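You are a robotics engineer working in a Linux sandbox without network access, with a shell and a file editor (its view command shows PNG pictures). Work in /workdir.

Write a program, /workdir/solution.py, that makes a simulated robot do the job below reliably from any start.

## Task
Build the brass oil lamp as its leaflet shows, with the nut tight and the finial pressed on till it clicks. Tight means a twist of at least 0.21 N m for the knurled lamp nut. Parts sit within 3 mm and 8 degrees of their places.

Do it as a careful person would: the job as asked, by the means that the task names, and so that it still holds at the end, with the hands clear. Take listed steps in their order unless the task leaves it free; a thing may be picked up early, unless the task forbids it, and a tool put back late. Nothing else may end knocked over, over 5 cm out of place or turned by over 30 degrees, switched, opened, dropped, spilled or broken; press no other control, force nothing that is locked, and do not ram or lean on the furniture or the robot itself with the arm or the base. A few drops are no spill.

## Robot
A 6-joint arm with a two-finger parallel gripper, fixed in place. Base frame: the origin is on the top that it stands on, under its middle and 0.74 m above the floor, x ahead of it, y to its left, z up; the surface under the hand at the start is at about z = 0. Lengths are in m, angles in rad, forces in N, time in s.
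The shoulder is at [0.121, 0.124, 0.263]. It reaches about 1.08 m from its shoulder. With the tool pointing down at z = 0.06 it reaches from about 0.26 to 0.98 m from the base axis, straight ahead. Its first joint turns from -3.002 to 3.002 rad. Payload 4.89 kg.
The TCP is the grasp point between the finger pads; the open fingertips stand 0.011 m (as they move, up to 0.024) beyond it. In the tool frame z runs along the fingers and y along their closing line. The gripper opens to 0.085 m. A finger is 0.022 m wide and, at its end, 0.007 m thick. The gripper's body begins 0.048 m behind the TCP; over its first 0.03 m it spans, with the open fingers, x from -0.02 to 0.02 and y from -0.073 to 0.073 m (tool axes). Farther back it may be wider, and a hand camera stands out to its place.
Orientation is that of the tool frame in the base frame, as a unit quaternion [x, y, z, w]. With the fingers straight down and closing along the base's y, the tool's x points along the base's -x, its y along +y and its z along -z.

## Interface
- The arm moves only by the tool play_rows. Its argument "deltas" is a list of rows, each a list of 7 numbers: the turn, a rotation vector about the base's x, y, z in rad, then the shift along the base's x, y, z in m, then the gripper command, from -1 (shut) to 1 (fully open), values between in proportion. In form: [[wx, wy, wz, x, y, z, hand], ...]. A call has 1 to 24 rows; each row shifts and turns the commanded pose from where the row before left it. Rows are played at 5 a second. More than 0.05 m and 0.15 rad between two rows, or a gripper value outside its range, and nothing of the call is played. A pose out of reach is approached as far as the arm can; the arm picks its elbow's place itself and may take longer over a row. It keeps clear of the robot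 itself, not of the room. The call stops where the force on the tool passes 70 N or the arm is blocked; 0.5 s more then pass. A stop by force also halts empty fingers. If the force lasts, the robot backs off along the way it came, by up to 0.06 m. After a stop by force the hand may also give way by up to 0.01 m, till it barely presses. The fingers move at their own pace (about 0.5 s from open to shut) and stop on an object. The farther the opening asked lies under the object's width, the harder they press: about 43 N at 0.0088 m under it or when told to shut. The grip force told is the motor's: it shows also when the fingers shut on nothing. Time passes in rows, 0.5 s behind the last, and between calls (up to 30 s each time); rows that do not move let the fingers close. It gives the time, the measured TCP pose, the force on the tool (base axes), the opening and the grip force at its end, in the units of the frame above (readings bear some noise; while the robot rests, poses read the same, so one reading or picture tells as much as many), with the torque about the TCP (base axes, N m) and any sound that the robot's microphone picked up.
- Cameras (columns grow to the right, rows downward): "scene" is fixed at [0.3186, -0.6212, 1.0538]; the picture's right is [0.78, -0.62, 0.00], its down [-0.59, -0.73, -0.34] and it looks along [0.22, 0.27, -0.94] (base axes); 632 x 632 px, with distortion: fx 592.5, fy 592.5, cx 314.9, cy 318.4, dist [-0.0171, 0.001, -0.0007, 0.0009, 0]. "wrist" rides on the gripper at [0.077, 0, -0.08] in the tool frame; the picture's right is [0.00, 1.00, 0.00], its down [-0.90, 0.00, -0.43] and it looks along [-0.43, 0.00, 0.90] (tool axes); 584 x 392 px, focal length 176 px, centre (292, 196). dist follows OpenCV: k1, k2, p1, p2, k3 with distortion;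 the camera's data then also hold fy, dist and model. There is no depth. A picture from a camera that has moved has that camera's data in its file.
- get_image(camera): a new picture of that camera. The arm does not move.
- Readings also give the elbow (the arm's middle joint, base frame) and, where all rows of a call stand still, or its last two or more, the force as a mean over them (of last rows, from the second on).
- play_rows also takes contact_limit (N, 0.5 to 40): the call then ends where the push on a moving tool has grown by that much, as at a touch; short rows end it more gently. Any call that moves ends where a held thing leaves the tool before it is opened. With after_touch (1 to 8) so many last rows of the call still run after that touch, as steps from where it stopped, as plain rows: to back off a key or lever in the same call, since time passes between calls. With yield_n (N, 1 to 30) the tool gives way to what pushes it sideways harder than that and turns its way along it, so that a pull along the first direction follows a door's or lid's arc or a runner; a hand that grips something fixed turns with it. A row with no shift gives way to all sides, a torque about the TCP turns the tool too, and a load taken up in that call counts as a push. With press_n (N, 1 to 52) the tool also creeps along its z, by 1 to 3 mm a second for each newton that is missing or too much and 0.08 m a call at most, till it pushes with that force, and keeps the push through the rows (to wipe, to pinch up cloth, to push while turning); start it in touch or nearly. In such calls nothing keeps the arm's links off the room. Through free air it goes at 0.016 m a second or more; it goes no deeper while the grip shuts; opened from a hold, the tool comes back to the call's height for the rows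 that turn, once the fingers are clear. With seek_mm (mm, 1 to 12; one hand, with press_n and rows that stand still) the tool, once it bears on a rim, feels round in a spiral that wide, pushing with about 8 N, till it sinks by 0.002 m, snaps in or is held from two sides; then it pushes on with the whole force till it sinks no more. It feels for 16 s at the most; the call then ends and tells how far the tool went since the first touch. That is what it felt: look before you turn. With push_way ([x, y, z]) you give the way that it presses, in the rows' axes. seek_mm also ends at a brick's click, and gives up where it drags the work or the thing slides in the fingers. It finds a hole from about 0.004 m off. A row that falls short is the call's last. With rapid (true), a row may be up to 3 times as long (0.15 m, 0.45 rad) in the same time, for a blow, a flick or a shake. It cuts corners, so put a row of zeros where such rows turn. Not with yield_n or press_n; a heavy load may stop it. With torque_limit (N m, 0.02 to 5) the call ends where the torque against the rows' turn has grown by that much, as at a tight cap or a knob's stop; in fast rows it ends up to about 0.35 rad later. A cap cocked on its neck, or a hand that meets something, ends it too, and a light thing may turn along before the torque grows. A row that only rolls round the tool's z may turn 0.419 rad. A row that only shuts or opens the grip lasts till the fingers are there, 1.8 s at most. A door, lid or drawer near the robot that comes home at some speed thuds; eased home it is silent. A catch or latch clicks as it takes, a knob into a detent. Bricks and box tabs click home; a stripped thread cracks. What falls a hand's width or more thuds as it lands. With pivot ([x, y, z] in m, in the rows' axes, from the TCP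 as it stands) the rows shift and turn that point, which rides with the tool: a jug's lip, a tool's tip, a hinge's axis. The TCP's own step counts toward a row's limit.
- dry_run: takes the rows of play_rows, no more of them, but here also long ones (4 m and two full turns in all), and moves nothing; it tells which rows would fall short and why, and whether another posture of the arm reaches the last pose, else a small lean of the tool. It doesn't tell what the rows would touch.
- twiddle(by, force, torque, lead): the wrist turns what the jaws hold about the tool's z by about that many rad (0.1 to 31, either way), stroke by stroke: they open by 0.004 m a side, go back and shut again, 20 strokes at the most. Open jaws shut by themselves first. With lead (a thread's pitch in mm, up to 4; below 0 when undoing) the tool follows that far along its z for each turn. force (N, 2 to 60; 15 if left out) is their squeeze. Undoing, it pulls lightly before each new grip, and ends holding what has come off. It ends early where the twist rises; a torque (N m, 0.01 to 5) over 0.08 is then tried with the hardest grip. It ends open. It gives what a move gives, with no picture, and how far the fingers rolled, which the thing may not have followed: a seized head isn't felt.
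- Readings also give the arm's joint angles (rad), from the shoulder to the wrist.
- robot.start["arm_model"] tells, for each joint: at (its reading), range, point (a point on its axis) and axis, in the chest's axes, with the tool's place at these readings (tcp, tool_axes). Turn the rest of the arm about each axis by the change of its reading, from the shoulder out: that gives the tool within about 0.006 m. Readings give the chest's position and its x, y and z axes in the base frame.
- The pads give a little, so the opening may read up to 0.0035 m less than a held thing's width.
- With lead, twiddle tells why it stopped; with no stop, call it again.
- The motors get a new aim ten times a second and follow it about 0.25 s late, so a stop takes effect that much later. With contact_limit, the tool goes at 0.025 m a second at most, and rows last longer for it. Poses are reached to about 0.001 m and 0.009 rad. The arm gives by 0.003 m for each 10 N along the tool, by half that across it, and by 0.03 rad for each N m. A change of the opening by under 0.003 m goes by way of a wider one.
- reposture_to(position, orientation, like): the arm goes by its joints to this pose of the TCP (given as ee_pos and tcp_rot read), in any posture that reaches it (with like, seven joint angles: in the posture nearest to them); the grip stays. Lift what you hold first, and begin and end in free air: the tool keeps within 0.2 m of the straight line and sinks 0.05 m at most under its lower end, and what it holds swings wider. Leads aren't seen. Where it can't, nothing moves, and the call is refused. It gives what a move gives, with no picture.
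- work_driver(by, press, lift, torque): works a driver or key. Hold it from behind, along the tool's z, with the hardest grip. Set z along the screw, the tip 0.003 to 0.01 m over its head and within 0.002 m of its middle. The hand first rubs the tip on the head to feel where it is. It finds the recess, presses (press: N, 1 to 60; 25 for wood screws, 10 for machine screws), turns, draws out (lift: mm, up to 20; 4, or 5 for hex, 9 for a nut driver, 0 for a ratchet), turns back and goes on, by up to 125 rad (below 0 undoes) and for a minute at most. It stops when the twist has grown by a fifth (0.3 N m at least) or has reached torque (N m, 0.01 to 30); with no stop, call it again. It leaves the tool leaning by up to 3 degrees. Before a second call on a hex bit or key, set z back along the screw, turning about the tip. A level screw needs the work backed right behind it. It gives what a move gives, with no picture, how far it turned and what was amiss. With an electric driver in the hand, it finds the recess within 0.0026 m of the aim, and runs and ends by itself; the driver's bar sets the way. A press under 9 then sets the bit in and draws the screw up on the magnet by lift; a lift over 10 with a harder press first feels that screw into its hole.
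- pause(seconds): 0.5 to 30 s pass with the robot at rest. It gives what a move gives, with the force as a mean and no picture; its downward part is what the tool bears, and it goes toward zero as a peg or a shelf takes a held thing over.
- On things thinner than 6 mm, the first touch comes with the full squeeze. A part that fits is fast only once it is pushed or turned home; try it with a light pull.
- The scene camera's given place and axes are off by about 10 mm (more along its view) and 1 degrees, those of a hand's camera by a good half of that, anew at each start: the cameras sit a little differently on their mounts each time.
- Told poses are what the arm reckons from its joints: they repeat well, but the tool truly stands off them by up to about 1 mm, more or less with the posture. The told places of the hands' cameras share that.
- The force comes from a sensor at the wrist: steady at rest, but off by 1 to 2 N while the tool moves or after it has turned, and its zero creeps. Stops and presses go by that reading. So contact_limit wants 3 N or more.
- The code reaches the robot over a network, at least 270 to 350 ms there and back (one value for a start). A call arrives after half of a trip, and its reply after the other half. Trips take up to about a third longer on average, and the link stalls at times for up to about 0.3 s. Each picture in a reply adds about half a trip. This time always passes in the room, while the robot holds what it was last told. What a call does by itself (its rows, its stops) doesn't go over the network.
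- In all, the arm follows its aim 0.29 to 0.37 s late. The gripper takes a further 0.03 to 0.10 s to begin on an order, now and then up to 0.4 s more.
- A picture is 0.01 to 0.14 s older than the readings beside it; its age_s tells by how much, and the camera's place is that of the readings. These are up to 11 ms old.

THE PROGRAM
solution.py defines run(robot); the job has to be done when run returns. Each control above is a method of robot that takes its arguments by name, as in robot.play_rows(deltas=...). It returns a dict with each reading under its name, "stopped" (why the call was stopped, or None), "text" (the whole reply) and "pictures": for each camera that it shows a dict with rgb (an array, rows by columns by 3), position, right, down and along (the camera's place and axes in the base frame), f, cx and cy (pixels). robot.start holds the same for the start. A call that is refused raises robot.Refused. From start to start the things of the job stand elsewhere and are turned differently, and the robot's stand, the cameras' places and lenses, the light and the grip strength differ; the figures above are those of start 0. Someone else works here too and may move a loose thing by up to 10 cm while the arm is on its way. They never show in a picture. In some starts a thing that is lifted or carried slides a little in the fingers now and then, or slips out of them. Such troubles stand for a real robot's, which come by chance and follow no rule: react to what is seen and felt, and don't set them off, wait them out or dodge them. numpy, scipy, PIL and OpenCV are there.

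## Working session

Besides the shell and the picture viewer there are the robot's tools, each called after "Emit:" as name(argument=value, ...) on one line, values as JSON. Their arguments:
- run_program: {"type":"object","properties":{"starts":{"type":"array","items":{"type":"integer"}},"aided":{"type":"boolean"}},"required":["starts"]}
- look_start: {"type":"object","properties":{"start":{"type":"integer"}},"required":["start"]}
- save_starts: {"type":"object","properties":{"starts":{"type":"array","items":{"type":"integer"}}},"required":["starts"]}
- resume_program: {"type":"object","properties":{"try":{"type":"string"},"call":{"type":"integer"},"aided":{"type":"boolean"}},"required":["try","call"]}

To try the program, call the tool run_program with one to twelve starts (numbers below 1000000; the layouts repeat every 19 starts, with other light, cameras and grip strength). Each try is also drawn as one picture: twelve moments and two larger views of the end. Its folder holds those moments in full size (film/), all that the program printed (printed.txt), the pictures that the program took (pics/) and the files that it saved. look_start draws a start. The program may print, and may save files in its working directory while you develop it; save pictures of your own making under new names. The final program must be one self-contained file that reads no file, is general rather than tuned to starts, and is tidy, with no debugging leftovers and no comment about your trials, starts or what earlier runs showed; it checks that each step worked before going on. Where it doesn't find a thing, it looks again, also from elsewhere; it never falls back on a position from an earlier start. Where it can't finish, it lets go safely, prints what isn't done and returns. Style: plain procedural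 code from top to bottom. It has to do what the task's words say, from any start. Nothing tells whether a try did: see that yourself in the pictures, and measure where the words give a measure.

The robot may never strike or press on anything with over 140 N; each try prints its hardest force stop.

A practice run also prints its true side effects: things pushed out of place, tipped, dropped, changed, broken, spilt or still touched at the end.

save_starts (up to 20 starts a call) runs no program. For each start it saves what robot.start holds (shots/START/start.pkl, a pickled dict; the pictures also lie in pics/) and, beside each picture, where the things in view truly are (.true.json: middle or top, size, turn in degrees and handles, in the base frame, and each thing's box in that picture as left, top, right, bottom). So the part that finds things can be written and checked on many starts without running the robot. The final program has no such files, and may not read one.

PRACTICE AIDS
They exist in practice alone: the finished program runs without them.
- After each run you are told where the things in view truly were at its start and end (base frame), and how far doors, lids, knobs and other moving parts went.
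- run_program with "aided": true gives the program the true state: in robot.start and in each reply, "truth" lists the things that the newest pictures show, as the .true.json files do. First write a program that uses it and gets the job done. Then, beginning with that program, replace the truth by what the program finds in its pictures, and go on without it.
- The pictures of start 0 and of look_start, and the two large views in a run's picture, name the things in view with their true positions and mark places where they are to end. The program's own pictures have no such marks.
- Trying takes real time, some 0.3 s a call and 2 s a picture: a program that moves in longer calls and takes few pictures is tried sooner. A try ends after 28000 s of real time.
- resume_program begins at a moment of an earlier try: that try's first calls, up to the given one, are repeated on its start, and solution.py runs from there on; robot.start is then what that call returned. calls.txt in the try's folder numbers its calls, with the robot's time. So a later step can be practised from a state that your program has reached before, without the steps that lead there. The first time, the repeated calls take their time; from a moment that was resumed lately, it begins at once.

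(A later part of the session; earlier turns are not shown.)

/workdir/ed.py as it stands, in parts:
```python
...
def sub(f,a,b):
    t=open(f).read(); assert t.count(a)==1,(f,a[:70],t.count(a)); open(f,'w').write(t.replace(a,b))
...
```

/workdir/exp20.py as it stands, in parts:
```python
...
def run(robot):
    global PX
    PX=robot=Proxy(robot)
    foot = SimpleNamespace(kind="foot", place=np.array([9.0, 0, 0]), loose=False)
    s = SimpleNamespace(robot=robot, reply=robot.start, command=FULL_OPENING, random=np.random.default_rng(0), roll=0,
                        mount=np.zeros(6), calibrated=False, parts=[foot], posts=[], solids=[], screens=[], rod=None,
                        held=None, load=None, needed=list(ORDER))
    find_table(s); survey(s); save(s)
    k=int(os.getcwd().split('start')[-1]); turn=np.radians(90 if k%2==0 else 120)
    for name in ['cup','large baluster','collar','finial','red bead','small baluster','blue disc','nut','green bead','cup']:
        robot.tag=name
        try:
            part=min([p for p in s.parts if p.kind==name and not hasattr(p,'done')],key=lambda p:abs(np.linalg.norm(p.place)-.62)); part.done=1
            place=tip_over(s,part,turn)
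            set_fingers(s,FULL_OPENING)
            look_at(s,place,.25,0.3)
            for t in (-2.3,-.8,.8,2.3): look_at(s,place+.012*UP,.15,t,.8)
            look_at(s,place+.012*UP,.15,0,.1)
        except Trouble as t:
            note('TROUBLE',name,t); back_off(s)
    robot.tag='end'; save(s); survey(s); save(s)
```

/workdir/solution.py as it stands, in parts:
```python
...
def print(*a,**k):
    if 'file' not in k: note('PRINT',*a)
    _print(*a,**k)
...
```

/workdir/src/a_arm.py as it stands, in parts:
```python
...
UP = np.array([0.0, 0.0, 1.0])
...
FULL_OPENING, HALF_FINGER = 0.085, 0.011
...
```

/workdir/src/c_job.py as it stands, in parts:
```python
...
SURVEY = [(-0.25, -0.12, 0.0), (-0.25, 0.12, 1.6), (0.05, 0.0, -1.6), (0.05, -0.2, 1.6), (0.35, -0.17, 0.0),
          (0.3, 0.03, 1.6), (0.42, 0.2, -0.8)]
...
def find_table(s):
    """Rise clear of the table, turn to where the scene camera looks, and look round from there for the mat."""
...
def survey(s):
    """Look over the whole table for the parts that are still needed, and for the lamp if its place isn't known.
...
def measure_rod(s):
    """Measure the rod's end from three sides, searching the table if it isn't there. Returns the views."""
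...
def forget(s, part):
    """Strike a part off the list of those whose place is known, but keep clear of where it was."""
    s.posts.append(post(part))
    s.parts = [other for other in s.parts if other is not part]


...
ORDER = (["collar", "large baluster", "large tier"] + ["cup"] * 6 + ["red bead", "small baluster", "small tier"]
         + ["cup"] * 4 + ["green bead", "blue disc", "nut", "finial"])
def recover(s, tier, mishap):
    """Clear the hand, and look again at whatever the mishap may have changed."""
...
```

```bash
cd /workdir && sed -n 1,330p src/c_job.py
```

```text
# ---------------------------------------------------------------- looking round

CAMERA = np.array([0.077, 0.0, -0.08])
SURVEY = [(-0.25, -0.12, 0.0), (-0.25, 0.12, 1.6), (0.05, 0.0, -1.6), (0.05, -0.2, 1.6), (0.35, -0.17, 0.0),
          (0.3, 0.03, 1.6), (0.42, 0.2, -0.8)]


def facing_robot(point):
    return np.arctan2(*(SHOULDER - point)[1::-1])


def viewing_stances(point, distance, yaws, lean, slant):
    """Stances from which the camera sees the point from this distance, `slant` off the plumb line."""
    leans = np.full(len(yaws), lean)
    camera = point + distance * (np.sin(slant) * bearing(yaws) + np.cos(slant) * UP)
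    return np.c_[camera - attitude(yaws, leans) @ CAMERA, yaws, leans]


def look_at(s, point, distance, turn, slant=0.25):
    """Take a view of a point, as near as the room allows to this distance and this turn from the robot's side."""
    yaws, choices = YAWS[::2], []
    for farther in (0, 0.04, 0.1, 0.2):
        for lean in (0, 0.35, 0.7):
            stances = viewing_stances(point, distance + farther, yaws, lean, slant + 0.6 * lean)
            costs = abs(wrap(yaws - facing_robot(point) - turn)) + 2 * lean + 10 * farther
            costs += 100 * (clearance(s, stances, s.reply["grip_width"], s.held, s.load) < 0.02)
            choices.append((costs.min(), stances[costs.argmin()]))
    cost, stance = min(choices, key=lambda choice: choice[0])
    if cost < 100:
        with suppress(NoWay):
            travel(s, stance)
    return take_view(s)


def body(part, spare):
    shape = KINDS[part.kind]
    return part.place + np.vstack([(radius + spare) * COMPASS + (height + spare * (2 * height / shape.height - 1)) * UP
                                   for radius, height in shape.outline])


def screened(s, views):
    """The views with the leaflet, the robot's stand and the lamp blanked out."""
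    lamp = [body(part, 0.004) for part in s.parts if not part.loose and s.rod is not None]
    return [hide(view, s.screens + lamp) for view in views]


def find_table(s):
    """Rise clear of the table, turn to where the scene camera looks, and look round from there for the mat."""
    scene = s.reply["pictures"]["scene"]
    middle = np.array(scene["position"]) - np.array(scene["along"]) * scene["position"][2] / scene["along"][2]
    start = to_polar(present_stance(s))
    shift(s, (0.4 - start[2]) * UP)
    views = []
    for turns in ((0,), (0.5, -0.5), (1, -1)):
        for turn in turns:
            swing = wrap(facing_robot(middle) + np.pi) + turn
            travel(s, from_polar(np.array([[0.47, swing, 0.4, swing + np.pi, 0]]))[0], FULL_OPENING)
            views.append(take_view(s))
        if find_mat(s, views):
            furnish(s, views)
            return
    raise Trouble("the mat with the lamp's parts was not found")


def calibrate(s, views, names):
    """Learn where the camera truly sits from the holes of these parts, as seen from many sides."""
    parts = [part for part in identify(s, views, find_blobs(s, views), names) if part.sightings]
    if len(parts) < 3:
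        raise Trouble("too few parts were found")
    adjust(s, parts, calibrate=True)
    s.calibrated = True
    for view in views:
        correct(view, s.mount)


def survey(s):
    """Look over the whole table for the parts that are still needed, and for the lamp if its place isn't known.
    What is not plainly the same as before gets a closer look."""
    if s.rod is None:
        shift(s, max(0.27 - tool_pose(s)[0][2], 0) * UP)
        s.posts = [(*s.mat_middle[:2], 0.42, ROD_TOP + 0.01)]
    scatter = s.random.uniform(-1, 1, (len(SURVEY), 3)) * [0.04, 0.03, 0.5] * s.calibrated
    views = [look_at(s, s.mat_middle + (x, y) @ s.mat_axes[:2], 0.36, turn) for x, y, turn in SURVEY + scatter]
    if not s.calibrated:
        calibrate(s, screened(s, views), [name for name in s.needed if name in PINS or KINDS[name].tint != "brass"])
        find_mat(s, [hide(view, []) for view in views])
        furnish(s, views)
    others = sort_out(s, views, None if s.untouched else s.parts)
    if s.untouched:
        others = sort_out(s, views + close_calibration(s, views), None)
        s.untouched = False
    for tint, place, radius in sorted(others, key=lambda blob: in_other_kit(s, blob[1]) - blob[2])[:6]:
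        if in_other_kit(s, place) < 1 and any(KINDS[name].tint == tint for name in missing(s)):
            inspect(s, tint, place, radius)


def missing(s):
    return list(Counter(s.needed) - Counter(part.kind for part in s.parts if part.loose))


def sort_out(s, views, known):
    """Keep the parts that stand in these views where they were known to, or else those that are unmistakable.
    Returns the other blobs."""
    blobs = find_blobs(s, screened(s, views))
    parts = identify(s, views, blobs, s.needed + ["foot"] * (s.rod is None))
    if s.rod is None:
        feet = [part.blob for part in parts if not part.loose] or [
            blob for blob in blobs if blob[2] > 0.035 and not in_other_kit(s, blob[1])
            and not any(blob is part.blob for part in parts)]
        if not feet:
            raise Trouble("the lamp's foot was not found")
        move_lamp(s, feet[0][1])
    parts = [part for part in parts if part.loose and (part.score > UNMISTAKABLE if known is None else any(
        old.kind == part.kind and old.axis[2] > 0.99 and np.linalg.norm(old.place - part.place) < 0.005 for old in known))]
    s.parts = [part for part in s.parts if not part.loose] + parts
    others = [blob for blob in blobs if np.linalg.norm(blob[1] - s.rod) > KINDS["foot"].radius
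              and not any(blob is part.blob for part in parts)]
    s.posts = [(*place[:2], radius + 0.004, 0.06) for _, place, radius in others]
    return others


def inspect(s, tint, place, radius):
    """Look at a thing from close by and from all round, and note it down if it is one of the lamp's parts."""
    if any(np.linalg.norm(part.place - place) < post(part)[2] for part in s.parts):
        return
    views = screened(s, [look_at(s, place + 0.012 * UP, 0.13 + radius, turn, slant)
                         for turn, slant in ((0, 0.1), (-2.3, 0.8), (-0.8, 0.8), (0.8, 0.8), (2.3, 0.8))])
    near = [blob[1] for blob in find_blobs(s, views) if blob[0] == tint and np.linalg.norm(blob[1] - place) < 0.012]
    fits = [match_pose(s, views, name, near[0] if near else place) for name in set(s.needed)
            if KINDS[name].tint == tint and (name in PINS) == (radius > 0.032)]
    part = max(fits, key=lambda part: part.score, default=None)
    if part and part.score > POSE_SEEN:
        s.parts.append(part)
        s.posts = [thing for thing in s.posts if np.linalg.norm(part.place[:2] - thing[:2]) > post(part)[2]]


def close_calibration(s, views):
    """Refine the camera's mount by going round the part with a hole that lies most open. Returns the new views."""
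    holed = [part for part in s.parts if part.loose and KINDS[part.kind].hole]
    turns = np.array([-2.2, -1.1, 0, 1.1, 2.2])
    part = max(holed, key=lambda part: np.minimum(clearance(s, viewing_stances(
        part.place, 0.16, facing_robot(part.place) + turns, 0, 0.4), FULL_OPENING), 0.025).sum())
    close = [look_at(s, part.place, 0.16, turn, slant) for turn, slant in zip(turns, (0.4, 0.1, 0.6, 0.1, 0.4))]
    calibrate(s, screened(s, views + close), [part.kind for part in holed])
    return close


def move_lamp(s, place):
    """Note where the lamp stands."""
    s.rod = place * [1, 1, 0]
    change = s.rod - s.parts[0].place
    for part in s.parts:
        if not part.loose:
            part.place = part.place + change


def measure_rod(s):
    """Measure the rod's end from three sides, searching the table if it isn't there. Returns the views."""
    for attempt in range(3):
        views = [look_at(s, s.rod + ROD_TOP * UP, 0.135, turn + 0.5 * attempt, 0.65) for turn in (-2, -0.3, 1.6)]
        place, answers = match_rod(s, views, s.rod, 0.02)
        if np.median(answers) > ROD_SEEN and answers[-1] > 0.6 * ROD_SEEN:
            move_lamp(s, place)
            return views
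        s.rod = None
        survey(s)
    raise Trouble("the lamp's rod was not found")


def measure_pins(s, tier):
    """Learn how a tier is turned from the pins that are still bare."""
    cups = [part for part in s.parts if part.kind == "cup" and not part.loose and part.place[2] > tier.place[2]]
    for _ in range(3):
        views = [hide(view, [body(cup, 0.004) for cup in cups]) for view in measure_rod(s)]
        tier.angle, clearness = pin_angle(views, tier.kind, tier.place)
        if clearness > 0.3:
            return
    raise Trouble(f"the pins of the {tier.kind} were not found")


def bare_pins(s, tier):
    count, radius = PINS[tier.kind]
    pins = tier.place + PLATE * UP + radius * bearing(tier.angle + 2 * np.pi * np.arange(count) / count)
    return [pin for pin in pins if not any(part.kind == "cup" and np.linalg.norm(part.place - pin) < 0.02 for part in s.parts)]


# ---------------------------------------------------------------- taking and putting down

def merit(gap, lean):
    return min(gap, 0.005) + 0.1 * min(gap, 0.02) - 0.002 * lean


def plan(s, part, seats, entry, leans):
    """The room, stance for taking, stance for setting and seat of the best way to bring the part to one of the seats."""
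    width = KINDS[part.kind].width
    takes = best_holds(s, part, part.place, width + 0.016, [0.03, 0.08], leans)
    ways = [(min(take[0], put[0]), take[1], put[1], seat) for seat in seats
            for take, put in zip(takes, best_holds(s, part, seat, width + 0.008, [0.02, 0.05, entry + 0.035], leans))]
    return max(ways, key=lambda way: merit(way[0], way[1][4]))


def open_places(s, part):
    """The three places in the middle of the table that are farthest from all other things."""
    places = s.mat_middle + block((-0.2, -0.28, 0), (0.2, 0.04, 0), 0.02) @ s.mat_axes
    things = [(*other.place[:2], KINDS[other.kind].radius + 0.04 * (not other.loose), 0)
              for other in s.parts if other is not part] + s.posts
    room = np.min([np.linalg.norm(places[:, :2] - (x, y), axis=1) - radius for x, y, radius, _ in things], 0)
    chosen = []
    for _ in range(3):
        chosen.append(places[room.argmax()])
        room[np.linalg.norm(places - chosen[-1], axis=1) < 0.08] = -1
    return chosen


def locate(s, part, hold):
    """Measure a part from two heights with the hand turned as it will hold it. Returns the stance for holding it."""
    shape = KINDS[part.kind]
    steep = viewing_stances(part.place + shape.height * UP, 0.17, hold[3:4], hold[4], max(0.3, hold[4] - 0.12))
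    free = clearance(s, steep, shape.width + 0.016)[0] > 0.01
    travel(s, steep[0] if free else raised(hold, 0.08), shape.width + 0.016)
    views = screened(s, [take_view(s)])
    known = [(*other.place[:2], KINDS[other.kind].radius, 0) for other in s.parts] + s.posts
    for _, place, size in find_blobs(s, views):
        strange = all(np.hypot(place[0] - x, place[1] - y) > radius + 0.012 for x, y, radius, _ in known)
        if strange and size > 0.009 and np.linalg.norm(place - part.place) < 0.08:
            s.posts.append((*place[:2], size, 0.034))
            raise Trouble(f"something has been moved near the {part.kind}")
    for second in (False, True):
        score, place, part.sightings = examine(s, [hide(view, []) for view in views], part.kind, part.place, 0.003 if second else 0.012)
        if (score < LIKE_ENOUGH or (shape.hole and not part.sightings)
                or match_outline(s, views[-1], part.kind, place, 0.002)[1] < 0.3):
            raise Trouble(f"the {part.kind} is not where it was")
        part.place = place
        if part.sightings:
            adjust(s, [part])
        hold = holding_stances(part.kind, part.place, hold[3:4], hold[4])[0]
        if not second:
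            travel(s, raised(hold, 0.045))
            views.append(take_view(s))
    return hold


def offset_in_view(s, view, name, place):
    """How many pixels off its supposed place a part between the fingers shows; None where that can't be made out."""
    offset, answer = match_mark(view, name, place, 0.008) if has_mark(name) else (None, 0.0)
    if answer > MARK_SEEN:
        return offset
    offset, answer = match_outline(s, view, name, place, 0.008)
    return offset if answer > 0.25 else None


def squeeze(s, part):
    width = KINDS[part.kind].width
    set_fingers(s, width + 0.003)
    set_fingers(s, 0)
    if abs(s.reply["grip_width"] - width + 0.001) > 0.0055:
        raise Trouble(f"the fingers did not close on the {part.kind}")


def reach_down(s, part, hold):
    if not shift(s, hold[:3] - tool_pose(s)[0], contact_limit=6):
        raise Trouble(f"the fingers met something at the {part.kind}")


def lift(s, part, hold, view):
    """Note where the part is in the hand and how it looks there, and lift it."""
    position, axes = tool_pose(s)
    rings = resting_rings(part.kind, part.axis)
    face = np.vstack([rings[0].mean(0) + share * (rings[0] - rings[0].mean(0))
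                      for share in np.arange(0, 1, 0.006 / KINDS[part.kind].radius)])
    s.held, s.taken_at, s.width = part, hold, s.reply["grip_width"]
    s.grip = axes.T @ (part.place - position) * [1, 0, 1]
    s.load = s.grip + np.vstack([rings[:, ::2].reshape(-1, 3), face]) @ axes
    middle = rings.mean((0, 1))
    outline = part.place + middle + (rings.reshape(-1, 3) - middle) * (1 + 0.002 / KINDS[part.kind].radius)
    s.pattern = edges(view) * (1 - hide(view, [outline]).seen[..., None])
    shift(s, 0.08 * UP)
    feel_grip(s)


def pick(s, part, hold):
    """Take an upright part. The first squeeze may roll it a little: a hand that leans far can't see by how much, so
    it lets go, measures again and takes the part anew."""
    leaning = hold[4] > np.radians(20)
    for last in (False, True):
        hold = locate(s, part, hold)
        reach_down(s, part, hold)
        before = None if leaning else offset_in_view(s, take_view(s), part.kind, part.place)
        squeeze(s, part)
        if last or not leaning:
            view = take_view(s)
            after = offset_in_view(s, view, part.kind, part.place)
            if before is not None and after is not None and np.linalg.norm(after - before) < 5:
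                part.place = displaced(view, part.place, mark_height(part.kind), after - before)
                break
            if last:
                break
        set_fingers(s, KINDS[part.kind].width + 0.016)
        shift(s, 0.06 * UP)
    lift(s, part, hold, view)


def feel_grip(s):
    if s.reply["grip_width"] < s.width - 0.006:
        raise Trouble(f"the {s.held.kind} has slipped out of the fingers")


def check_grip(s):
    """Make sure that the part still is in the hand as it was taken."""
    feel_grip(s)
    if not unmoved(s.pattern, take_view(s)):
        raise Trouble(f"the {s.held.kind} has slid in the fingers")


def stance_for(s, place, like):
    """The stance, turned like the given one, in which the held part is at this place."""
    return np.r_[place - attitude(like[3], like[4]) @ s.grip, like[3:]]


def let_go(s, place, rise):
    set_fingers(s, KINDS[s.held.kind].width + 0.008)
    s.held.place = place
    s.held = s.load = None
    shift(s, rise * UP)


def put_down(s, place, goal):
    """Set the held part on the table."""
```

```bash
cd /workdir && sed -n 331,640p src/c_job.py; cat src/dev.py; cat mk.sh
```

```text
    travel(s, raised(goal, 0.06))
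    shift(s, -0.063 * UP, step=0.005, contact_limit=4)
    let_go(s, place, 0.08)


def forget(s, part):
    """Strike a part off the list of those whose place is known, but keep clear of where it was."""
    s.posts.append(post(part))
    s.parts = [other for other in s.parts if other is not part]


def back_off(s):
    """After a mishap: draw the hand up and away, and put what it still holds back where it came from."""
    holding = s.held is not None and s.reply["grip_width"] > 0.012
    if not holding:
        s.held = s.load = None
        set_fingers(s, min(s.reply["grip_width"] + 0.012, FULL_OPENING))
    position = tool_pose(s)[0]
    at_lamp = s.rod is not None and np.linalg.norm((position - s.rod)[:2]) < 0.1
    with suppress(NoWay):
        shift(s, max((ROD_TOP + 0.07 if at_lamp else 0.12) - position[2], 0) * UP, contact_limit=10)
    if holding:
        put_down(s, s.held.place, stance_for(s, s.held.place, s.taken_at))
    return holding


def setting_stances(part, take, place, lean):
    """Stances, one for each yaw, that set a part taken in this stance onto the table at `place` with this lean."""
    rings = resting_rings(part.kind, part.axis)
    in_hand = (part.place + rings.reshape(-1, 3) - take[:3]) @ attitude(take[3], take[4])
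    axes = attitude(YAWS, np.full(len(YAWS), lean))
    lowest = min((in_hand @ axes[0, 2]).min(), (hand_points(KINDS[part.kind].width)[0] @ axes[0, 2]).min() - 0.005)
    return np.c_[(place - axes @ in_hand.mean(0))[:, :2], np.full(len(YAWS), -lowest), YAWS, np.full(len(YAWS), lean)]


def room_at(s, stances, opening, part):
    return np.minimum(clearance(s, stances, opening, part), clearance(s, raised(stances, 0.06), opening, part))


def stand_up(s, part):
    """Take a fallen part, swing the hand about the fingers' closing line till the part is upright, or as far as that
    goes, and set it down in the open. Where there is no room for the swing, it is only carried there."""
    shape, ways = KINDS[part.kind], []
    if part.kind in PINS:
        raise Trouble(f"the {part.kind} lies upside down")
    waist = part.place + resting_rings(part.kind, part.axis)[0].mean(0) + shape.waist * part.axis
    waist[2] = max(waist[2], 0.007)
    places = open_places(s, part)
    for sense, lean in product((1, -1), np.arange(*SWING, 0.1)):
        yaws = YAWS if part.axis[2] < -0.99 else np.array([part.turn + np.pi * (sense < 0)])
        takes = pinching_stances(waist, shape.width, min(waist[2] - 0.003, 0.012), yaws, lean)
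        rooms = room_at(s, takes, shape.width + 0.014, part)
        if rooms.max() > 0.001:
            ways += [(rooms.max(), takes[rooms.argmax()], lean - sense * swing, swing) for swing in (min(part.tilt, 1.85), 0)
                     if SWING[0] <= lean - sense * swing <= SWING[1]]
    for _, take, lean, _ in sorted(ways, key=lambda way: abs(way[1][4] + way[2]) - way[3] - 300 * min(way[0], 0.005)):
        for place in places:
            puts = setting_stances(part, take, place, lean)
            rooms = np.minimum(room_at(s, puts, shape.width + 0.008, part), 0.004) + s.random.uniform(0, 0.0005, len(puts))
            rooms -= 0.0002 * abs(posture(puts)[1])
            if rooms.max() > 0.002:
                travel(s, raised(take, 0.06), shape.width + 0.014)
                settle(s, raised(take, 0.04), 0.001)
                reach_down(s, part, take)
                squeeze(s, part)
                lift(s, part, take, take_view(s))
                put_down(s, place, puts[rooms.argmax()])
                return
    raise Trouble(f"there is no room to take the fallen {part.kind}")


def choose_part(s, name):
    """The upright part of this kind that stands farthest away; failing that, a fallen one is stood up."""
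    for _ in range(5):
        parts = [part for part in s.parts if part.loose and part.kind == name]
        if not parts:
            raise Trouble(f"no {name} was found")
        s.chosen = max(parts, key=lambda part: 10 * (part.axis[2] > 0.99) + np.linalg.norm(part.place - SHOULDER))
        if s.chosen.axis[2] > 0.99:
            return s.chosen
        stand_up(s, s.chosen)
        forget(s, s.chosen)
        survey(s)
    raise Trouble(f"the {name} does not stay upright")


# ---------------------------------------------------------------- setting parts on the lamp

THREAD_START, THREAD_PITCH = 0.183, 1.25
TIGHT_TWIST, FULL_TWIST = 0.22, 0.3
FINIAL_SEAT = 0.191


def resting_force(s):
    play(s, [np.zeros(6)] * 3)
    return np.array(s.reply.get("mean force", s.reply["wrist_force"]))


def push_down(s, height, limit, aside=(0, 0)):
    """Go down to this height of the TCP, slowly at the end, unless something resists; tell whether it did."""
    way = np.r_[aside, height - tool_pose(s)[0][2]]
    slow = min(abs(way[2]), 0.016) / max(abs(way[2]), 1e-6)
    fast_rows, slow_rows = int((1 - slow) * abs(way[2]) / 0.01 + 0.99), int(slow * abs(way[2]) / 0.002) + 1
    rows = [np.r_[0, 0, 0, (1 - slow) * way / max(fast_rows, 1)]] * fast_rows + [np.r_[0, 0, 0, slow * way / slow_rows]] * slow_rows
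    resisted = not play(s, rows, contact_limit=limit)
    s.heard += str(s.reply.get("heard") or "")
    feel_grip(s)
    return resisted


def thread(s, goal, entry):
    """Get the held part onto a rod or pin whose top is `entry` above its goal. Where it bears on that top, the side
    force tells which way to correct. Returns the force with the part hanging free."""
    aim = goal.copy()
    push_down(s, goal[2] + entry + 0.014, 6)
    for attempt in range(8):
        settle(s, raised(aim, entry + 0.004))
        free = resting_force(s)
        check_grip(s)
        for limit in (4, 6):
            push_down(s, goal[2] + max(entry - 0.01, -0.004), limit)
            if tool_pose(s)[0][2] < goal[2] + entry - 0.0055 or "snap" in s.heard:
                return free
        bearing_force = resting_force(s)
        shift(s, 0.007 * UP)
        side = (bearing_force - resting_force(s))[:2]
        if np.linalg.norm(side) > 1 and attempt < 4:
            aim[:2] += 0.0012 * unit(side)
        else:
            aim[:2] = goal[:2] + 0.002 * bearing(2.4 * attempt)[:2]
    raise Trouble(f"the {s.held.kind} does not go on")


def lower(s, goal, free, onto_seat=True):
    """Slide a threaded part down to its goal, giving way to side forces, and feel that it sits there."""
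    for limit in (4, 5, 6, 8, 10):
        side = (resting_force(s) - free)[:2]
        resisted = push_down(s, goal[2] - 0.004 * onto_seat, limit, np.clip(0.00015 * side, -0.001, 0.001))
        if onto_seat and not resisted:
            raise Trouble(f"the {s.held.kind} finds no seat")
        if tool_pose(s)[0][2] < goal[2] + 0.0025:
            return
    raise Trouble(f"the {s.held.kind} does not go down to its seat")


def bring(s, name, seats, entry, leans=LEANS):
    """Take such a part and hold it above the one of the seats that suits best. Returns that seat and its stance."""
    for _ in range(2):
        part = choose_part(s, name)
        room, take, put, seat = plan(s, part, seats, entry, leans)
        if room > 0.001:
            break
        room, take, put, place = plan(s, part, open_places(s, part), 0.04, LEANS)
        if room < 0:
            raise Trouble(f"there is no room to take the {name}")
        pick(s, part, take)
        put_down(s, place, stance_for(s, place, put))
    else:
        raise Trouble(f"there is no room to set the {name}")
    pick(s, part, take)
    goal = stance_for(s, seat, put)
    travel(s, raised(goal, entry + 0.03))
    s.heard = ""
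    return seat, goal


def leave(s, seat, entry):
    """Let go of the part on the lamp and draw the hand up."""
    part = s.held
    part.loose = False
    s.parts = [other for other in s.parts if other is not part] + [part]
    s.needed.remove(part.kind)
    let_go(s, seat, max(entry + 0.02, 0.05))
    return part


def stack(s, name):
    """Slide a part down the rod onto the parts below it."""
    top = max((part for part in s.parts if not part.loose and part.kind != "cup"), key=lambda part: part.place[2])
    seat = top.place + KINDS[top.kind].height * UP
    # Between the small tier's cups there is no room for the fingers: the bead slides the last bit by itself.
    short = 0.014 * (top.kind == "small tier")
    entry = ROD_TOP - seat[2] - short
    goal = bring(s, name, [seat + short * UP], entry)[1]
    lower(s, goal, thread(s, goal, entry), onto_seat=not short)
    leave(s, seat, entry)


def set_cup(s, tier):
    """Set a cup on a bare pin of the tier and see that it stands there."""
    if not hasattr(tier, "angle"):
        measure_pins(s, tier)
    entry = PIN_TOP - PLATE
    seat, goal = bring(s, "cup", bare_pins(s, tier), entry)
    free = thread(s, goal, entry)
    if tool_pose(s)[0][2] > goal[2] + 0.001:
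        lower(s, goal, free, onto_seat=False)
    cup = leave(s, seat, entry)
    for again in (False, True):
        view = look_at(s, seat + KINDS["cup"].height * UP, 0.2, 0.8) if again else take_view(s)
        offset, answer = match_mark(view, "cup", seat, 0.004)
        if answer > MARK_SEEN:
            return
    forget(s, cup)
    s.needed.append("cup")
    raise Trouble("the cup does not stand on its pin")


def screw_nut(s):
    """Set the nut on the thread and run it down until the twist says that it is tight."""
    entry = ROD_TOP - THREAD_START
    seat, goal = bring(s, "nut", [s.rod + THREAD_START * UP], entry, LEANS[:1])
    lower(s, goal, thread(s, goal, entry))
    twist = 0
    for _ in range(6):
        s.reply = s.robot.twiddle(by=12.6, force=15, lead=THREAD_PITCH, torque=FULL_TWIST)
        s.command, why = s.reply["grip_width"], s.reply["stopped"] or ""
        slipping = re.search(r"about ([\d.]+) N m", why)
        twist = FULL_TWIST if "torque asked for" in why else max(twist, float(slipping[1]) if slipping else 0)
        if twist > 0.9 * FULL_TWIST:
            break
    sunk = goal[2] - tool_pose(s)[0][2]
    leave(s, seat - sunk * UP, entry)
    if twist < TIGHT_TWIST or sunk < 0.004:
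        raise Trouble("the nut did not run down and tighten")


def press_finial(s):
    """Press the finial onto the end of the rod until it clicks."""
    entry = ROD_TOP - FINIAL_SEAT
    seat, goal = bring(s, "finial", [s.rod + FINIAL_SEAT * UP], entry)
    thread(s, goal, entry)
    for limit in (8, 14, 22):
        push_down(s, goal[2] - 0.008, limit)
        if "snap" in s.heard:
            leave(s, seat, entry)
            return
    raise Trouble("the finial did not click")


# ---------------------------------------------------------------- the job

ORDER = (["collar", "large baluster", "large tier"] + ["cup"] * 6 + ["red bead", "small baluster", "small tier"]
         + ["cup"] * 4 + ["green bead", "blue disc", "nut", "finial"])


def recover(s, tier, mishap):
    """Clear the hand, and look again at whatever the mishap may have changed."""
    put_back = back_off(s)
    if not put_back:
        if s.chosen is not None:
            forget(s, s.chosen)
        survey(s)
    if put_back and "slid" in mishap:
        return
    measure_pins(s, tier) if tier else measure_rod(s)


def add_part(s, name):
    """Do one step of the leaflet; after a mishap, look again and start the step anew."""
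    count, mishap, s.roll = len(s.needed), None, 0
    tier = [part for part in s.parts if part.kind in PINS and not part.loose][-1] if name == "cup" else None
    for _ in range(12):
        try:
            if mishap:
                recover(s, tier, mishap)
            s.chosen = None
            if name == "cup":
                set_cup(s, tier)
            elif name == "nut":
                screw_nut(s)
            elif name == "finial":
                press_finial(s)
            else:
                stack(s, name)
            return
        except Trouble as trouble:
            mishap, s.roll = str(trouble), s.random.uniform(-2, 2)
            print(f"{name}: {mishap}")
            if len(s.needed) < count:
                break
    raise Trouble(mishap)


def run(robot):
    foot = SimpleNamespace(kind="foot", place=np.array([9.0, 0, 0]), axis=UP, loose=False)
    s = SimpleNamespace(robot=robot, reply=robot.start, command=FULL_OPENING, random=np.random.default_rng(0),
                        mount=np.zeros(6), calibrated=False, untouched=True, parts=[foot], posts=[], solids=[], screens=[], rod=None,
                        held=None, load=None, needed=list(ORDER))
    done = 0
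    try:
        find_table(s)
        survey(s)
        measure_rod(s)
        for name in ORDER:
            add_part(s, name)
            done += 1
        travel(s, raised(present_stance(s), 0.06))
        print("The lamp is built.")
    except (Trouble, robot.Refused) as trouble:
        print(f"Stopped: {trouble}. Not done: {', '.join(ORDER[done:])}.")
        try:
            back_off(s)
        except (Trouble, robot.Refused) as further:
            print(f"The hand could not be cleared: {further}.")


import json, pickle, os, time, functools, sys, traceback
class Proxy:
    def __init__(s, robot, first=0):
        s._r=robot; s.start=robot.start; s.Refused=robot.Refused; s.n=first; s.f=open('log.jsonl','w'); s.tag=''; s.truth=None
    def __getattr__(s, name):
        def call(**kw):
            r=getattr(s._r,name)(**kw); s.n+=1
            if r.get('truth'): s.truth=r['truth']
            d={k:v for k,v in r.items() if k not in('pictures','text','chest position','chest axes','elbow')}
            if name not in('play_rows','get_image'): d['text']=r['text']
            fr=sys._getframe(1); tag=[]
            while fr and len(tag)<4:
                if fr.f_code.co_name not in('play','shift','take_view','wrapper','<listcomp>','run','_run','add_part'): tag.append(fr.f_code.co_name)
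                if fr.f_code.co_name in('add_part','run'): break
                fr=fr.f_back
            if r.get('heard'): note('HEARD',r['heard'],tag)
            s.f.write(json.dumps(dict(n=s.n,call=name,tag=s.tag+':'+'<'.join(tag),kw={k:(np.sum(v,0).round(4).tolist()+[len(v)] if k=='deltas' else v) for k,v in kw.items()},r=d),default=str)+'\n'); s.f.flush()
            return r
        return call
PX=None
def note(*a):
    with open('notes.txt','a') as f: print(PX.n,*[np.round(x,2).tolist() if isinstance(x,(np.ndarray,float,np.floating)) else x for x in a],file=f)
def save(s):
    st={k:v for k,v in vars(s).items() if k not in('robot','reply')}
    for p in st['parts']+[st.get('chosen') or st['parts'][0]]: p.sightings=[]
    pickle.dump(st,open(f'state{s.robot.n}.pkl','wb'))
def after(name,fn):
    g=globals(); f=g[name]
    @functools.wraps(f)
    def wrapper(*a,**k):
        r=f(*a,**k)
        try: fn(r,*a,**k)
        except Exception as e: note('devfail',name,repr(e))
        return r
    g[name]=wrapper
after('calibrate',lambda r,s,*a:note('mount',s.mount*1000))
after('survey',lambda r,s:note('survey',[(p.kind[:7],round(float(p.score),2)) for p in s.parts if p.loose and p.score<.7],'found',sum(p.loose for p in s.parts),'of',len(s.needed),'missing',missing(s)))
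after('match_pose',lambda p,*a:p.score>.55 and note('  pose',p.kind,p.place[:2]*1000,np.degrees([p.tilt,p.turn]),p.score))
after('inspect',lambda r,s,t,p,rad:note('inspected',t,p[:2]*1000,rad*1000))
after('stand_up',lambda r,s,p:note('stood up',p.kind,p.place[:2]*1000,np.degrees(s.taken_at[3:]),np.degrees(present_stance(s)[3:])))
after('match_rod',lambda r,s,v,p,reach:note('  rod',(r[0]-p)[:2]*1000,r[1]))
after('measure_rod',lambda r,s:note('rod at',s.rod[:2]*1000))
after('pin_angle',lambda r,*a:note('pins',np.degrees(r[0]),r[1]))
after('plan',lambda r,s,part,*a:note('plan',part.kind,part.place[:2]*1000,'room',r[0]*1000,'lean',np.degrees(r[1][4]),'yaws',np.degrees([r[1][3],r[2][3]])))
after('locate',lambda r,s,part,h:note('  located',part.place[:2]*1000,'by',(r-h)[:2]*1000,len(part.sightings)))
after('offset_in_view',lambda r,*a:note('  offset',r))
after('unmoved',lambda r,*a:r or note('  MOVED in hand'))
after('lift',lambda r,s,*a:note('  picked w',s.width*1000,'grip',s.grip*1000))
after('push_down',lambda r,s,h,l,*a:note('  push',l,r,'left',(tool_pose(s)[0][2]-h)*1000,'F',s.reply['wrist_force']))
_add=add_part
def add_part(s,name):
    s.robot.tag=name; save(s); note('==',name,'t',s.reply['time'],'cpu',round(time.process_time())); _add(s,name)
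_print=print
def print(*a,**k):
    if 'file' not in k: note('PRINT',*a)
    _print(*a,**k)
_run=run
def run(robot):
    global PX
    cfg=json.load(open('/workdir/resume.json')) if robot.start['time']>1 else None
    PX=Proxy(robot,cfg['call'] if cfg else 0)
    if not cfg: return _run(PX)
    s=SimpleNamespace(**pickle.load(open(f"/workdir/runs/{cfg['try']}/state{cfg['call']}.pkl",'rb'))); s.robot=PX; s.reply=robot.start
    play(s,[np.zeros(6)])
    try:
        for name in ORDER[len(ORDER)-len(s.needed):][:cfg.get('steps',99)]: add_part(s,name)
    except Trouble as t: print('Stopped',t)
#!/bin/bash
cd /workdir
if [ "$1" = final ]; then cat src/a_arm.py src/b_eye.py src/c_job.py > solution.py; else cat src/a_arm.py src/b_eye.py src/c_job.py src/dev.py > solution.py; fi
python -m pyflakes solution.py 2>/dev/null | grep -v "imported but\|redefinition\|multiple imports"; python -c "import ast;ast.parse(open('solution.py').read())"; wc -l solution.py
```

```bash
cd /workdir && cat > undef.py <<'E'
import ast,builtins,dis,sys,types
src=open('solution.py').read()
code=compile(src,'solution.py','exec')
g={}
exec(code,g)
def walk(c):
    for i in dis.get_instructions(c):
        if i.opname=='LOAD_GLOBAL' and i.argval not in g and not hasattr(builtins,i.argval): print('undefined',i.argval,'in',c.co_name)
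    for k in c.co_consts:
        if isinstance(k,types.CodeType): walk(k)
walk(code)
names=[n for n in g if not n.startswith('__')]
import re
for n in names:
    if len(re.findall(r'\b'+n+r'\b',src))<2: print('unused',n)
print('long lines',[i+1 for i,l in enumerate(src.split('\n')) if len(l)>130][:20])
E
./mk.sh && python undef.py; cat ts.py | head -50; cat tv.py | head -60
```

```text
1475 solution.py
unused os
unused traceback
long lines [646, 763, 1002, 1205, 1389, 1421, 1425, 1430, 1445, 1448, 1452, 1471]
exec(open('/workdir/tv.py').read()+open('/workdir/src/c_job.py').read())
import sys
run=sys.argv[1]
s=fresh(); s.parts=[]; s.rod=None; s.needed=list(ORDER)
V=[v for v in run_views(s,run)]
T=[v for v in V if 'find_table' in v.tag]; views=[v for v in V if 'survey' in v.tag][:7]
print(find_mat(s,T),s.mat_middle,s.mat_axes[0]); furnish(s,T)
calibrate(s, screened(s, views), [name for name in s.needed if name in PINS or KINDS[name].tint != "brass"])
print(find_mat(s, [hide(view, []) for view in views]),s.mat_middle,s.mat_axes[0],s.wood); furnish(s,views)
blobs=find_blobs(s,screened(s,views))
names=s.needed+['foot']
parts,others=identify(s,views,blobs,names)
for n,p in zip(names,parts):
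    if not p or p.score<.7 or n in PINS or n=='foot': print(n,p and (p.place*1000,round(p.score,2)))
print([(t,(p*1000).round(),round(r*1000)) for t,p,r in others if in_other_kit(s,p)<1])
for t,p,r in blobs:
    if r>.035:
        print(p,r,[(n,round(examine(s,views,n,p,.005)[0],2)) for n in ('foot','large tier','small tier')])
import pickle,time,os
exec(open('/workdir/src/a_arm.py').read()+open('/workdir/src/b_eye.py').read())
import rl,geo
np.set_printoptions(precision=2,suppress=True,linewidth=170)
TN={'collar':'collar','large baluster':'large bal','large tier':'large lamp','cup':'oil cup','red bead':'red en','small baluster':'small bal','small tier':'small lamp','green bead':'green','blue disc':'blue','nut':'nut','finial':'finial','foot':'foot'}
def fresh(): return SimpleNamespace(mount=np.zeros(6),calibrated=False,screens=[])
def views_of(s,L):
    V=[]
    for l in L:
        if l['cam']=='wrist': s.reply=l['r']; V.append(make_view(s,l['pic'])); V[-1].tag=l['name']
    return V
def run_views(s,run):
    V=[]
    for o in rl.pics(run):
        if o['cam']=='wrist' and o['reply']: s.reply=o['reply']; v=make_view(s,rl.pic(o)); v.tag=o['tag']; v.n=o['n']; v.truth=o['truth']; v.reply=o['reply']; V.append(v)
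    return V
def crop(v,p,half=40,k=4):
    u=np.round(project(v,p)); im=cv2.getRectSubPix(v.rgb,(2*half+1,2*half+1),tuple(map(float,u))); im=cv2.resize(im,None,fx=k,fy=k,interpolation=cv2.INTER_CUBIC).clip(0,255).astype(np.uint8)
    def dots(P,c=(0,255,255)):
        for q in np.atleast_2d(project(v,P)): cv2.circle(im,tuple(int(x) for x in np.round(((q-u+half+.5)*k-.5))),0,c,-1)
    return im,dots
P0=dict(zip(['green bead','blue disc','nut','collar','red bead','small baluster','large baluster','finial','large tier','small tier','foot'],[(.3668,-.2462),(.5426,-.1633),(.6596,-.0879),(.591,-.046),(.729,-.162),(.792,-.222),(.85,-.374),(.929,-.446),(.435,-.095),(.517,.095),(.617,-.26)]))
```

```bash
cd /workdir && cat ed.py && python - <<'E'
from ed import *
sub(C,'''    scatter = s.random.uniform(-1, 1, (len(SURVEY), 3)) * [0.04, 0.03, 0.5] * s.calibrated
''','''    scatter = s.random.uniform(-1, 1, (len(SURVEY), 3)) * [0.03, 0.025, 0.4]
''')
sub(C,'''    s.rod = place * [1, 1, 0]
    change = s.rod - s.parts[0].place
''','''    s.rod = place * [1, 1, 0]
    if all(part.loose for part in s.parts):
        s.parts.insert(0, SimpleNamespace(kind="foot", place=s.rod, axis=UP, loose=False))
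    change = s.rod - s.parts[0].place
''')
sub(C,'''            if mishap:
                recover(s, tier, mishap)
''','''            if mishap or s.rod is None:
                recover(s, tier, mishap)
''')
sub(C,'''        if s.chosen is not None:
            forget(s, s.chosen)
        survey(s)
''','''        if s.chosen is not None:
            forget(s, s.chosen)
            s.chosen = None
        survey(s)
''')
sub(C,'''    foot = SimpleNamespace(kind="foot", place=np.array([9.0, 0, 0]), axis=UP, loose=False)
    s = SimpleNamespace(robot=robot, reply=robot.start, command=FULL_OPENING, random=np.random.default_rng(0),
                        mount=np.zeros(6), calibrated=False, untouched=True, parts=[foot], posts=[], solids=[], screens=[], rod=None,
                        held=None, load=None, needed=list(ORDER))
''','''    s = SimpleNamespace(robot=robot, reply=robot.start, command=FULL_OPENING, random=np.random.default_rng(0), roll=0,
                        mount=np.zeros(6), calibrated=False, untouched=True, needed=list(ORDER), parts=[], posts=[],
                        solids=[], screens=[], rod=None, chosen=None, held=None, load=None)
''')
sub(C,'''        find_table(s)
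        survey(s)
        measure_rod(s)
''','''        find_table(s)
''')
sub(D,"for p in st['parts']+[st.get('chosen') or st['parts'][0]]: p.sightings=[]","for p in st['parts']+[q for q in [st.get('chosen')] if q]: p.sightings=[]")
E
./mk.sh && python undef.py
```

```text
A,B,C,D='/workdir/src/a_arm.py','/workdir/src/b_eye.py','/workdir/src/c_job.py','/workdir/src/dev.py'
def sub(f,a,b):
    t=open(f).read(); assert t.count(a)==1,(f,a[:70],t.count(a)); open(f,'w').write(t.replace(a,b))
def between(f,a,b,new):
    t=open(f).read(); assert t.count(a)==1,(f,a,t.count(a)); i=t.index(a); j=t.index(b,i+1) if b else len(t); open(f,'w').write(t[:i]+new+t[j:])
1475 solution.py
unused os
unused traceback
long lines [646, 763, 1004, 1207, 1421, 1425, 1430, 1445, 1448, 1452, 1471]
```

Emit:
run_program(starts=[1,3,4,6], aided=true)

```text
start 1: the program ran to its end; ended at 1374 s after 600 calls; force stops 0; side effects: none; picture: runs/020_start1/film.png
truly, at the start (base frame, m): lamp foot middle [0.622, -0.291, 0.1], turned -143.0 degrees; wide brass collar middle [0.462, -0.421, 0.007], turned 57.0 degrees; large baluster middle [0.668, -0.606, 0.016], turned 79.0 degrees; large lamp tier middle [0.329, -0.156, 0.008], turned 17.0 degrees; oil cup middle [0.633, -0.471, 0.014], turned -169.0 degrees; oil cup middle [0.793, -0.207, 0.014], turned 153.0 degrees; oil cup middle [0.808, -0.344, 0.014], turned -72.0 degrees; oil cup middle [0.688, -0.191, 0.014], turned -23.0 degrees; oil cup middle [0.798, -0.487, 0.014], turned 107.0 degrees; oil cup middle [0.838, -0.424, 0.014], turned 118.0 degrees; red enamel bead middle [0.647, -0.142, 0.009], turned -63.0 degrees; small baluster middle [0.986, -0.504, 0.012], turned 100.0 degrees; small lamp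 tier middle [0.517, -0.052, 0.008], turned 161.0 degrees; oil cup middle [0.543, -0.465, 0.014], turned 114.0 degrees; oil cup middle [0.973, -0.355, 0.014], turned -124.0 degrees; oil cup middle [0.774, -0.271, 0.014], turned -144.0 degrees
truly, at the end (base frame, m): lamp foot middle [0.622, -0.291, 0.1], turned -143.0 degrees; wide brass collar middle [0.622, -0.291, 0.033], turned 58.0 degrees; large lamp tier middle [0.623, -0.291, 0.08], turned 91.0 degrees; oil cup middle [0.613, -0.253, 0.147], turned -174.0 degrees; oil cup middle [0.662, -0.281, 0.147], turned 101.0 degrees; oil cup middle [0.594, -0.343, 0.09], turned -88.0 degrees; oil cup middle [0.631, -0.33, 0.147], turned 4.0 degrees; oil cup middle [0.593, -0.239, 0.09], turned 129.0 degrees; oil cup middle [0.652, -0.239, 0.09], turned 87.0 degrees; red enamel bead middle [0.622, -0.291, 0.096], turned -23.0 degrees; small lamp tier middle [0.622, -0.291, 0.137], turned 148.0 degrees; oil cup middle [0.584, -0.3, 0.147], turned 174.0 degrees; oil cup middle [0.654, -0.342, 0.09], turned -38.0 degrees; oil cup middle [0.563, -0.292, 0.09], turned 95.0 degrees; green enamel bead middle [0.623, -0.29, 0.153], turned -8.0 degrees; blue enamel canopy middle [0.622, -0.291, 0.168], turned -117.0 degrees
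cup: the cup is not where it was
The lamp is built.

start 3: the program ran to its end; ended at 2182 s after 902 calls; force stops 0; side effects: none; picture: runs/020_start3/film.png
truly, at the start (base frame, m): lamp foot middle [0.252, -0.52, 0.1], turned -90.0 degrees; wide brass collar middle [0.072, -0.649, 0.007], turned 85.0 degrees; large baluster middle [0.242, -0.726, 0.016], turned 91.0 degrees; large lamp tier middle [0.225, -0.25, 0.008], turned 9.0 degrees; oil cup middle [0.111, -0.418, 0.014], turned 29.0 degrees; oil cup middle [0.403, -0.679, 0.014], turned 44.0 degrees; oil cup middle [0.323, -0.944, 0.014], turned -150.0 degrees; oil cup middle [0.102, -0.778, 0.014], turned 37.0 degrees; oil cup middle [0.207, -0.648, 0.014], turned 95.0 degrees; oil cup middle [0.085, -0.862, 0.014], turned 71.0 degrees; red enamel bead middle [0.095, -0.34, 0.009], turned -89.0 degrees; small baluster middle [0.353, -0.533, 0.012], turned -14.0 degrees; small lamp tier middle [0.46, -0.205, 0.008], turned 122.0 degrees; oil cup middle [0.315, -0.771, 0.014], turned 170.0 degrees; oil cup middle [0.37, -0.84, 0.014], turned -152.0 degrees; oil cup middle [0.361, -0.609, 0.014], turned -111.0 degrees
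truly, at the end (base frame, m): lamp foot middle [0.252, -0.52, 0.1], turned -90.0 degrees; large lamp tier middle [0.252, -0.52, 0.08], turned 75.0 degrees; oil cup middle [0.111, -0.418, 0.014], turned 29.0 degrees; oil cup middle [0.309, -0.536, 0.09], turned 5.0 degrees; oil cup middle [0.332, -0.977, 0.015], turned 155.0 degrees; oil cup middle [0.266, -0.578, 0.09], turned 30.0 degrees; oil cup middle [0.207, -0.648, 0.014], turned 95.0 degrees; oil cup middle [0.194, -0.503, 0.09], turned 104.0 degrees; red enamel bead middle [0.252, -0.52, 0.097], turned -15.0 degrees; small lamp tier middle [0.46, -0.205, 0.008], turned 122.0 degrees; oil cup middle [0.209, -0.561, 0.09], turned 158.0 degrees; oil cup middle [0.237, -0.462, 0.09], turned -147.0 degrees; oil cup middle [0.361, -0.609, 0.014], turned -111.0 degrees; oil cup middle [0.294, -0.478, 0.09], turned -55.0 degrees; green enamel bead middle [0.152, -0.643, 0.009], turned 176.0 degrees; blue enamel canopy middle [0.364, -0.406, 0.007], turned -95.0 degrees
cup: the arm was stopped on its way (stopped in row 10: the held thing left the tool; the commanded pose is now the measured one)
cup: the cup has slid in the fingers
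cup: the cup has slid in the fingers
small baluster: the small baluster has slipped out of the fingers
small baluster: there is no room to take the fallen small baluster
small baluster: there is no room to take the fallen small baluster
small baluster: there is no room to take the fallen small baluster
small baluster: there is no room to take the fallen small baluster
small baluster: there is no room to take the fallen small baluster
small baluster: there is no room to take the fallen small baluster
small baluster: there is no room to take the fallen small baluster
small baluster: there is no room to take the fallen small baluster
small baluster: there is no room to take the fallen small baluster
small baluster: there is no room to take the fallen small baluster
small baluster: there is no room to take the fallen small baluster
Stopped: there is no room to take the fallen small baluster. Not done: small baluster, small tier, cup, cup, cup, cup, green bead, blue disc, nut, finial.

start 4: the program ran to its end; ended at 2579 s after 1032 calls; force stops 0; side effects: none; picture: runs/020_start4/film.png
truly, at the start (base frame, m): lamp foot middle [0.198, -0.582, 0.1], turned 88.0 degrees; wide brass collar middle [0.062, -0.534, 0.007], turned -70.0 degrees; large baluster middle [0.2, -0.705, 0.016], turned -80.0 degrees; large lamp tier middle [0.066, -0.315, 0.008], turned 39.0 degrees; oil cup middle [0.336, -0.794, 0.014], turned -99.0 degrees; oil cup middle [0.251, -0.83, 0.014], turned 41.0 degrees; oil cup middle [0.326, -0.913, 0.014], turned 58.0 degrees; oil cup middle [0.107, -0.941, 0.014], turned 58.0 degrees; oil cup middle [0.399, -0.931, 0.014], turned 80.0 degrees; oil cup middle [0.232, -0.963, 0.014], turned 49.0 degrees; red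 enamel bead middle [0.32, -0.427, 0.009], turned -123.0 degrees; small baluster middle [0.064, -0.741, 0.012], turned -39.0 degrees; small lamp tier middle [0.372, -0.243, 0.008], turned 79.0 degrees; oil cup middle [0.395, -0.853, 0.014], turned -154.0 degrees; oil cup middle [0.378, -0.707, 0.014], turned 93.0 degrees; oil cup middle [0.128, -0.705, 0.014], turned 7.0 degrees
truly, at the end (base frame, m): large lamp tier middle [0.198, -0.581, 0.08], turned 155.0 degrees; oil cup middle [0.199, -0.621, 0.147], turned -55.0 degrees; oil cup middle [0.232, -0.63, 0.09], turned 33.0 degrees; oil cup middle [0.173, -0.635, 0.09], turned 46.0 degrees; oil cup middle [0.164, -0.533, 0.09], turned 138.0 degrees; oil cup middle [0.258, -0.576, 0.09], turned 38.0 degrees; oil cup middle [0.223, -0.527, 0.09], turned 47.0 degrees; small lamp tier middle [0.198, -0.582, 0.137], turned 45.0 degrees; oil cup middle [0.139, -0.587, 0.09], turned 175.0 degrees; oil cup middle [0.238, -0.582, 0.147], turned 99.0 degrees; oil cup middle [0.199, -0.542, 0.147], turned -11.0 degrees; oil cup middle [0.159, -0.582, 0.147], turned 24.0 degrees; blue enamel canopy middle [0.198, -0.582, 0.168], turned -45.0 degrees; knurled lamp nut middle [0.198, -0.582, 0.181], turned -159.0 degrees; pointed finial middle [0.198, -0.582, 0.208], turned 69.0 degrees; lamp leaflet middle [0.56, -0.592, 0.133], turned -92.0 degrees
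cup: the arm was stopped on its way (stopped in row 12: the held thing left the tool; the commanded pose is now the measured one)
red bead: the red bead has slipped out of the fingers
cup: the cup has slipped out of the fingers
cup: the cup is not where it was
cup: the cup has slipped out of the fingers
cup: no cup was found
The lamp is built.

start 6: the program ran to its end; ended at 1451 s after 602 calls; force stops 0; side effects: none; picture: runs/020_start6/film.png
truly, at the start (base frame, m): lamp foot middle [0.567, -0.357, 0.1], turned 92.0 degrees; wide brass collar middle [0.434, -0.267, 0.007], turned 100.0 degrees; large baluster middle [0.606, -0.605, 0.016], turned -128.0 degrees; large lamp tier middle [0.318, -0.157, 0.008], turned -51.0 degrees; oil cup middle [0.752, -0.292, 0.014], turned 157.0 degrees; oil cup middle [0.57, -0.542, 0.014], turned -49.0 degrees; oil cup middle [0.865, -0.303, 0.014], turned 8.0 degrees; oil cup middle [1.045, -0.306, 0.014], turned 94.0 degrees; oil cup middle [0.899, -0.51, 0.014], turned 178.0 degrees; oil cup middle [0.775, -0.47, 0.014], turned -37.0 degrees; red enamel bead middle [0.374, 0.037, 0.009], turned 112.0 degrees; small baluster middle [0.82, -0.343, 0.012], turned 44.0 degrees; small lamp tier middle [0.556, 0.129, 0.008], turned -164.0 degrees; oil cup middle [0.627, -0.205, 0.014], turned 68.0 degrees; oil cup middle [0.716, -0.52, 0.014], turned -8.0 degrees; oil cup middle [1.003, -0.238, 0.014], turned -107.0 degrees
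truly, at the end (base frame, m): lamp foot middle [0.567, -0.357, 0.1], turned 92.0 degrees; large lamp tier middle [0.567, -0.357, 0.08], turned 15.0 degrees; oil cup middle [0.752, -0.292, 0.014], turned 157.0 degrees; oil cup middle [0.57, -0.542, 0.014], turned -49.0 degrees; oil cup middle [0.865, -0.303, 0.014], turned 8.0 degrees; oil cup middle [0.61, -0.315, 0.09], turned 34.0 degrees; oil cup middle [0.552, -0.299, 0.09], turned 171.0 degrees; oil cup middle [0.775, -0.47, 0.014], turned -37.0 degrees; red enamel bead middle [0.374, 0.037, 0.009], turned 112.0 degrees; small baluster middle [0.82, -0.343, 0.012], turned 44.0 degrees; small lamp tier middle [0.556, 0.129, 0.008], turned -164.0 degrees; oil cup middle [0.627, -0.205, 0.014], turned 68.0 degrees; oil cup middle [0.716, -0.52, 0.014], turned -8.0 degrees; oil cup middle [1.003, -0.238, 0.014], turned -107.0 degrees; oil cup middle [0.682, -0.279, 0.014], turned -50.0 degrees; green enamel bead middle [0.529, -0.157, 0.009], turned 77.0 degrees
large tier: the large tier has slid in the fingers
cup: there is no room to take the cup
cup: there is no room to take the cup
cup: there is no room to take the cup
cup: there is no room to take the cup
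cup: there is no room to take the cup
cup: there is no room to take the cup
cup: there is no room to take the cup
cup: there is no room to take the cup
cup: there is no room to take the cup
cup: there is no room to take the cup
cup: there is no room to take the cup
cup: there is no room to take the cup
Stopped: there is no room to take the cup. Not done: cup, cup, cup, cup, red bead, small baluster, small tier, cup, cup, cup, cup, green bead, blue disc, nut, finial.
```

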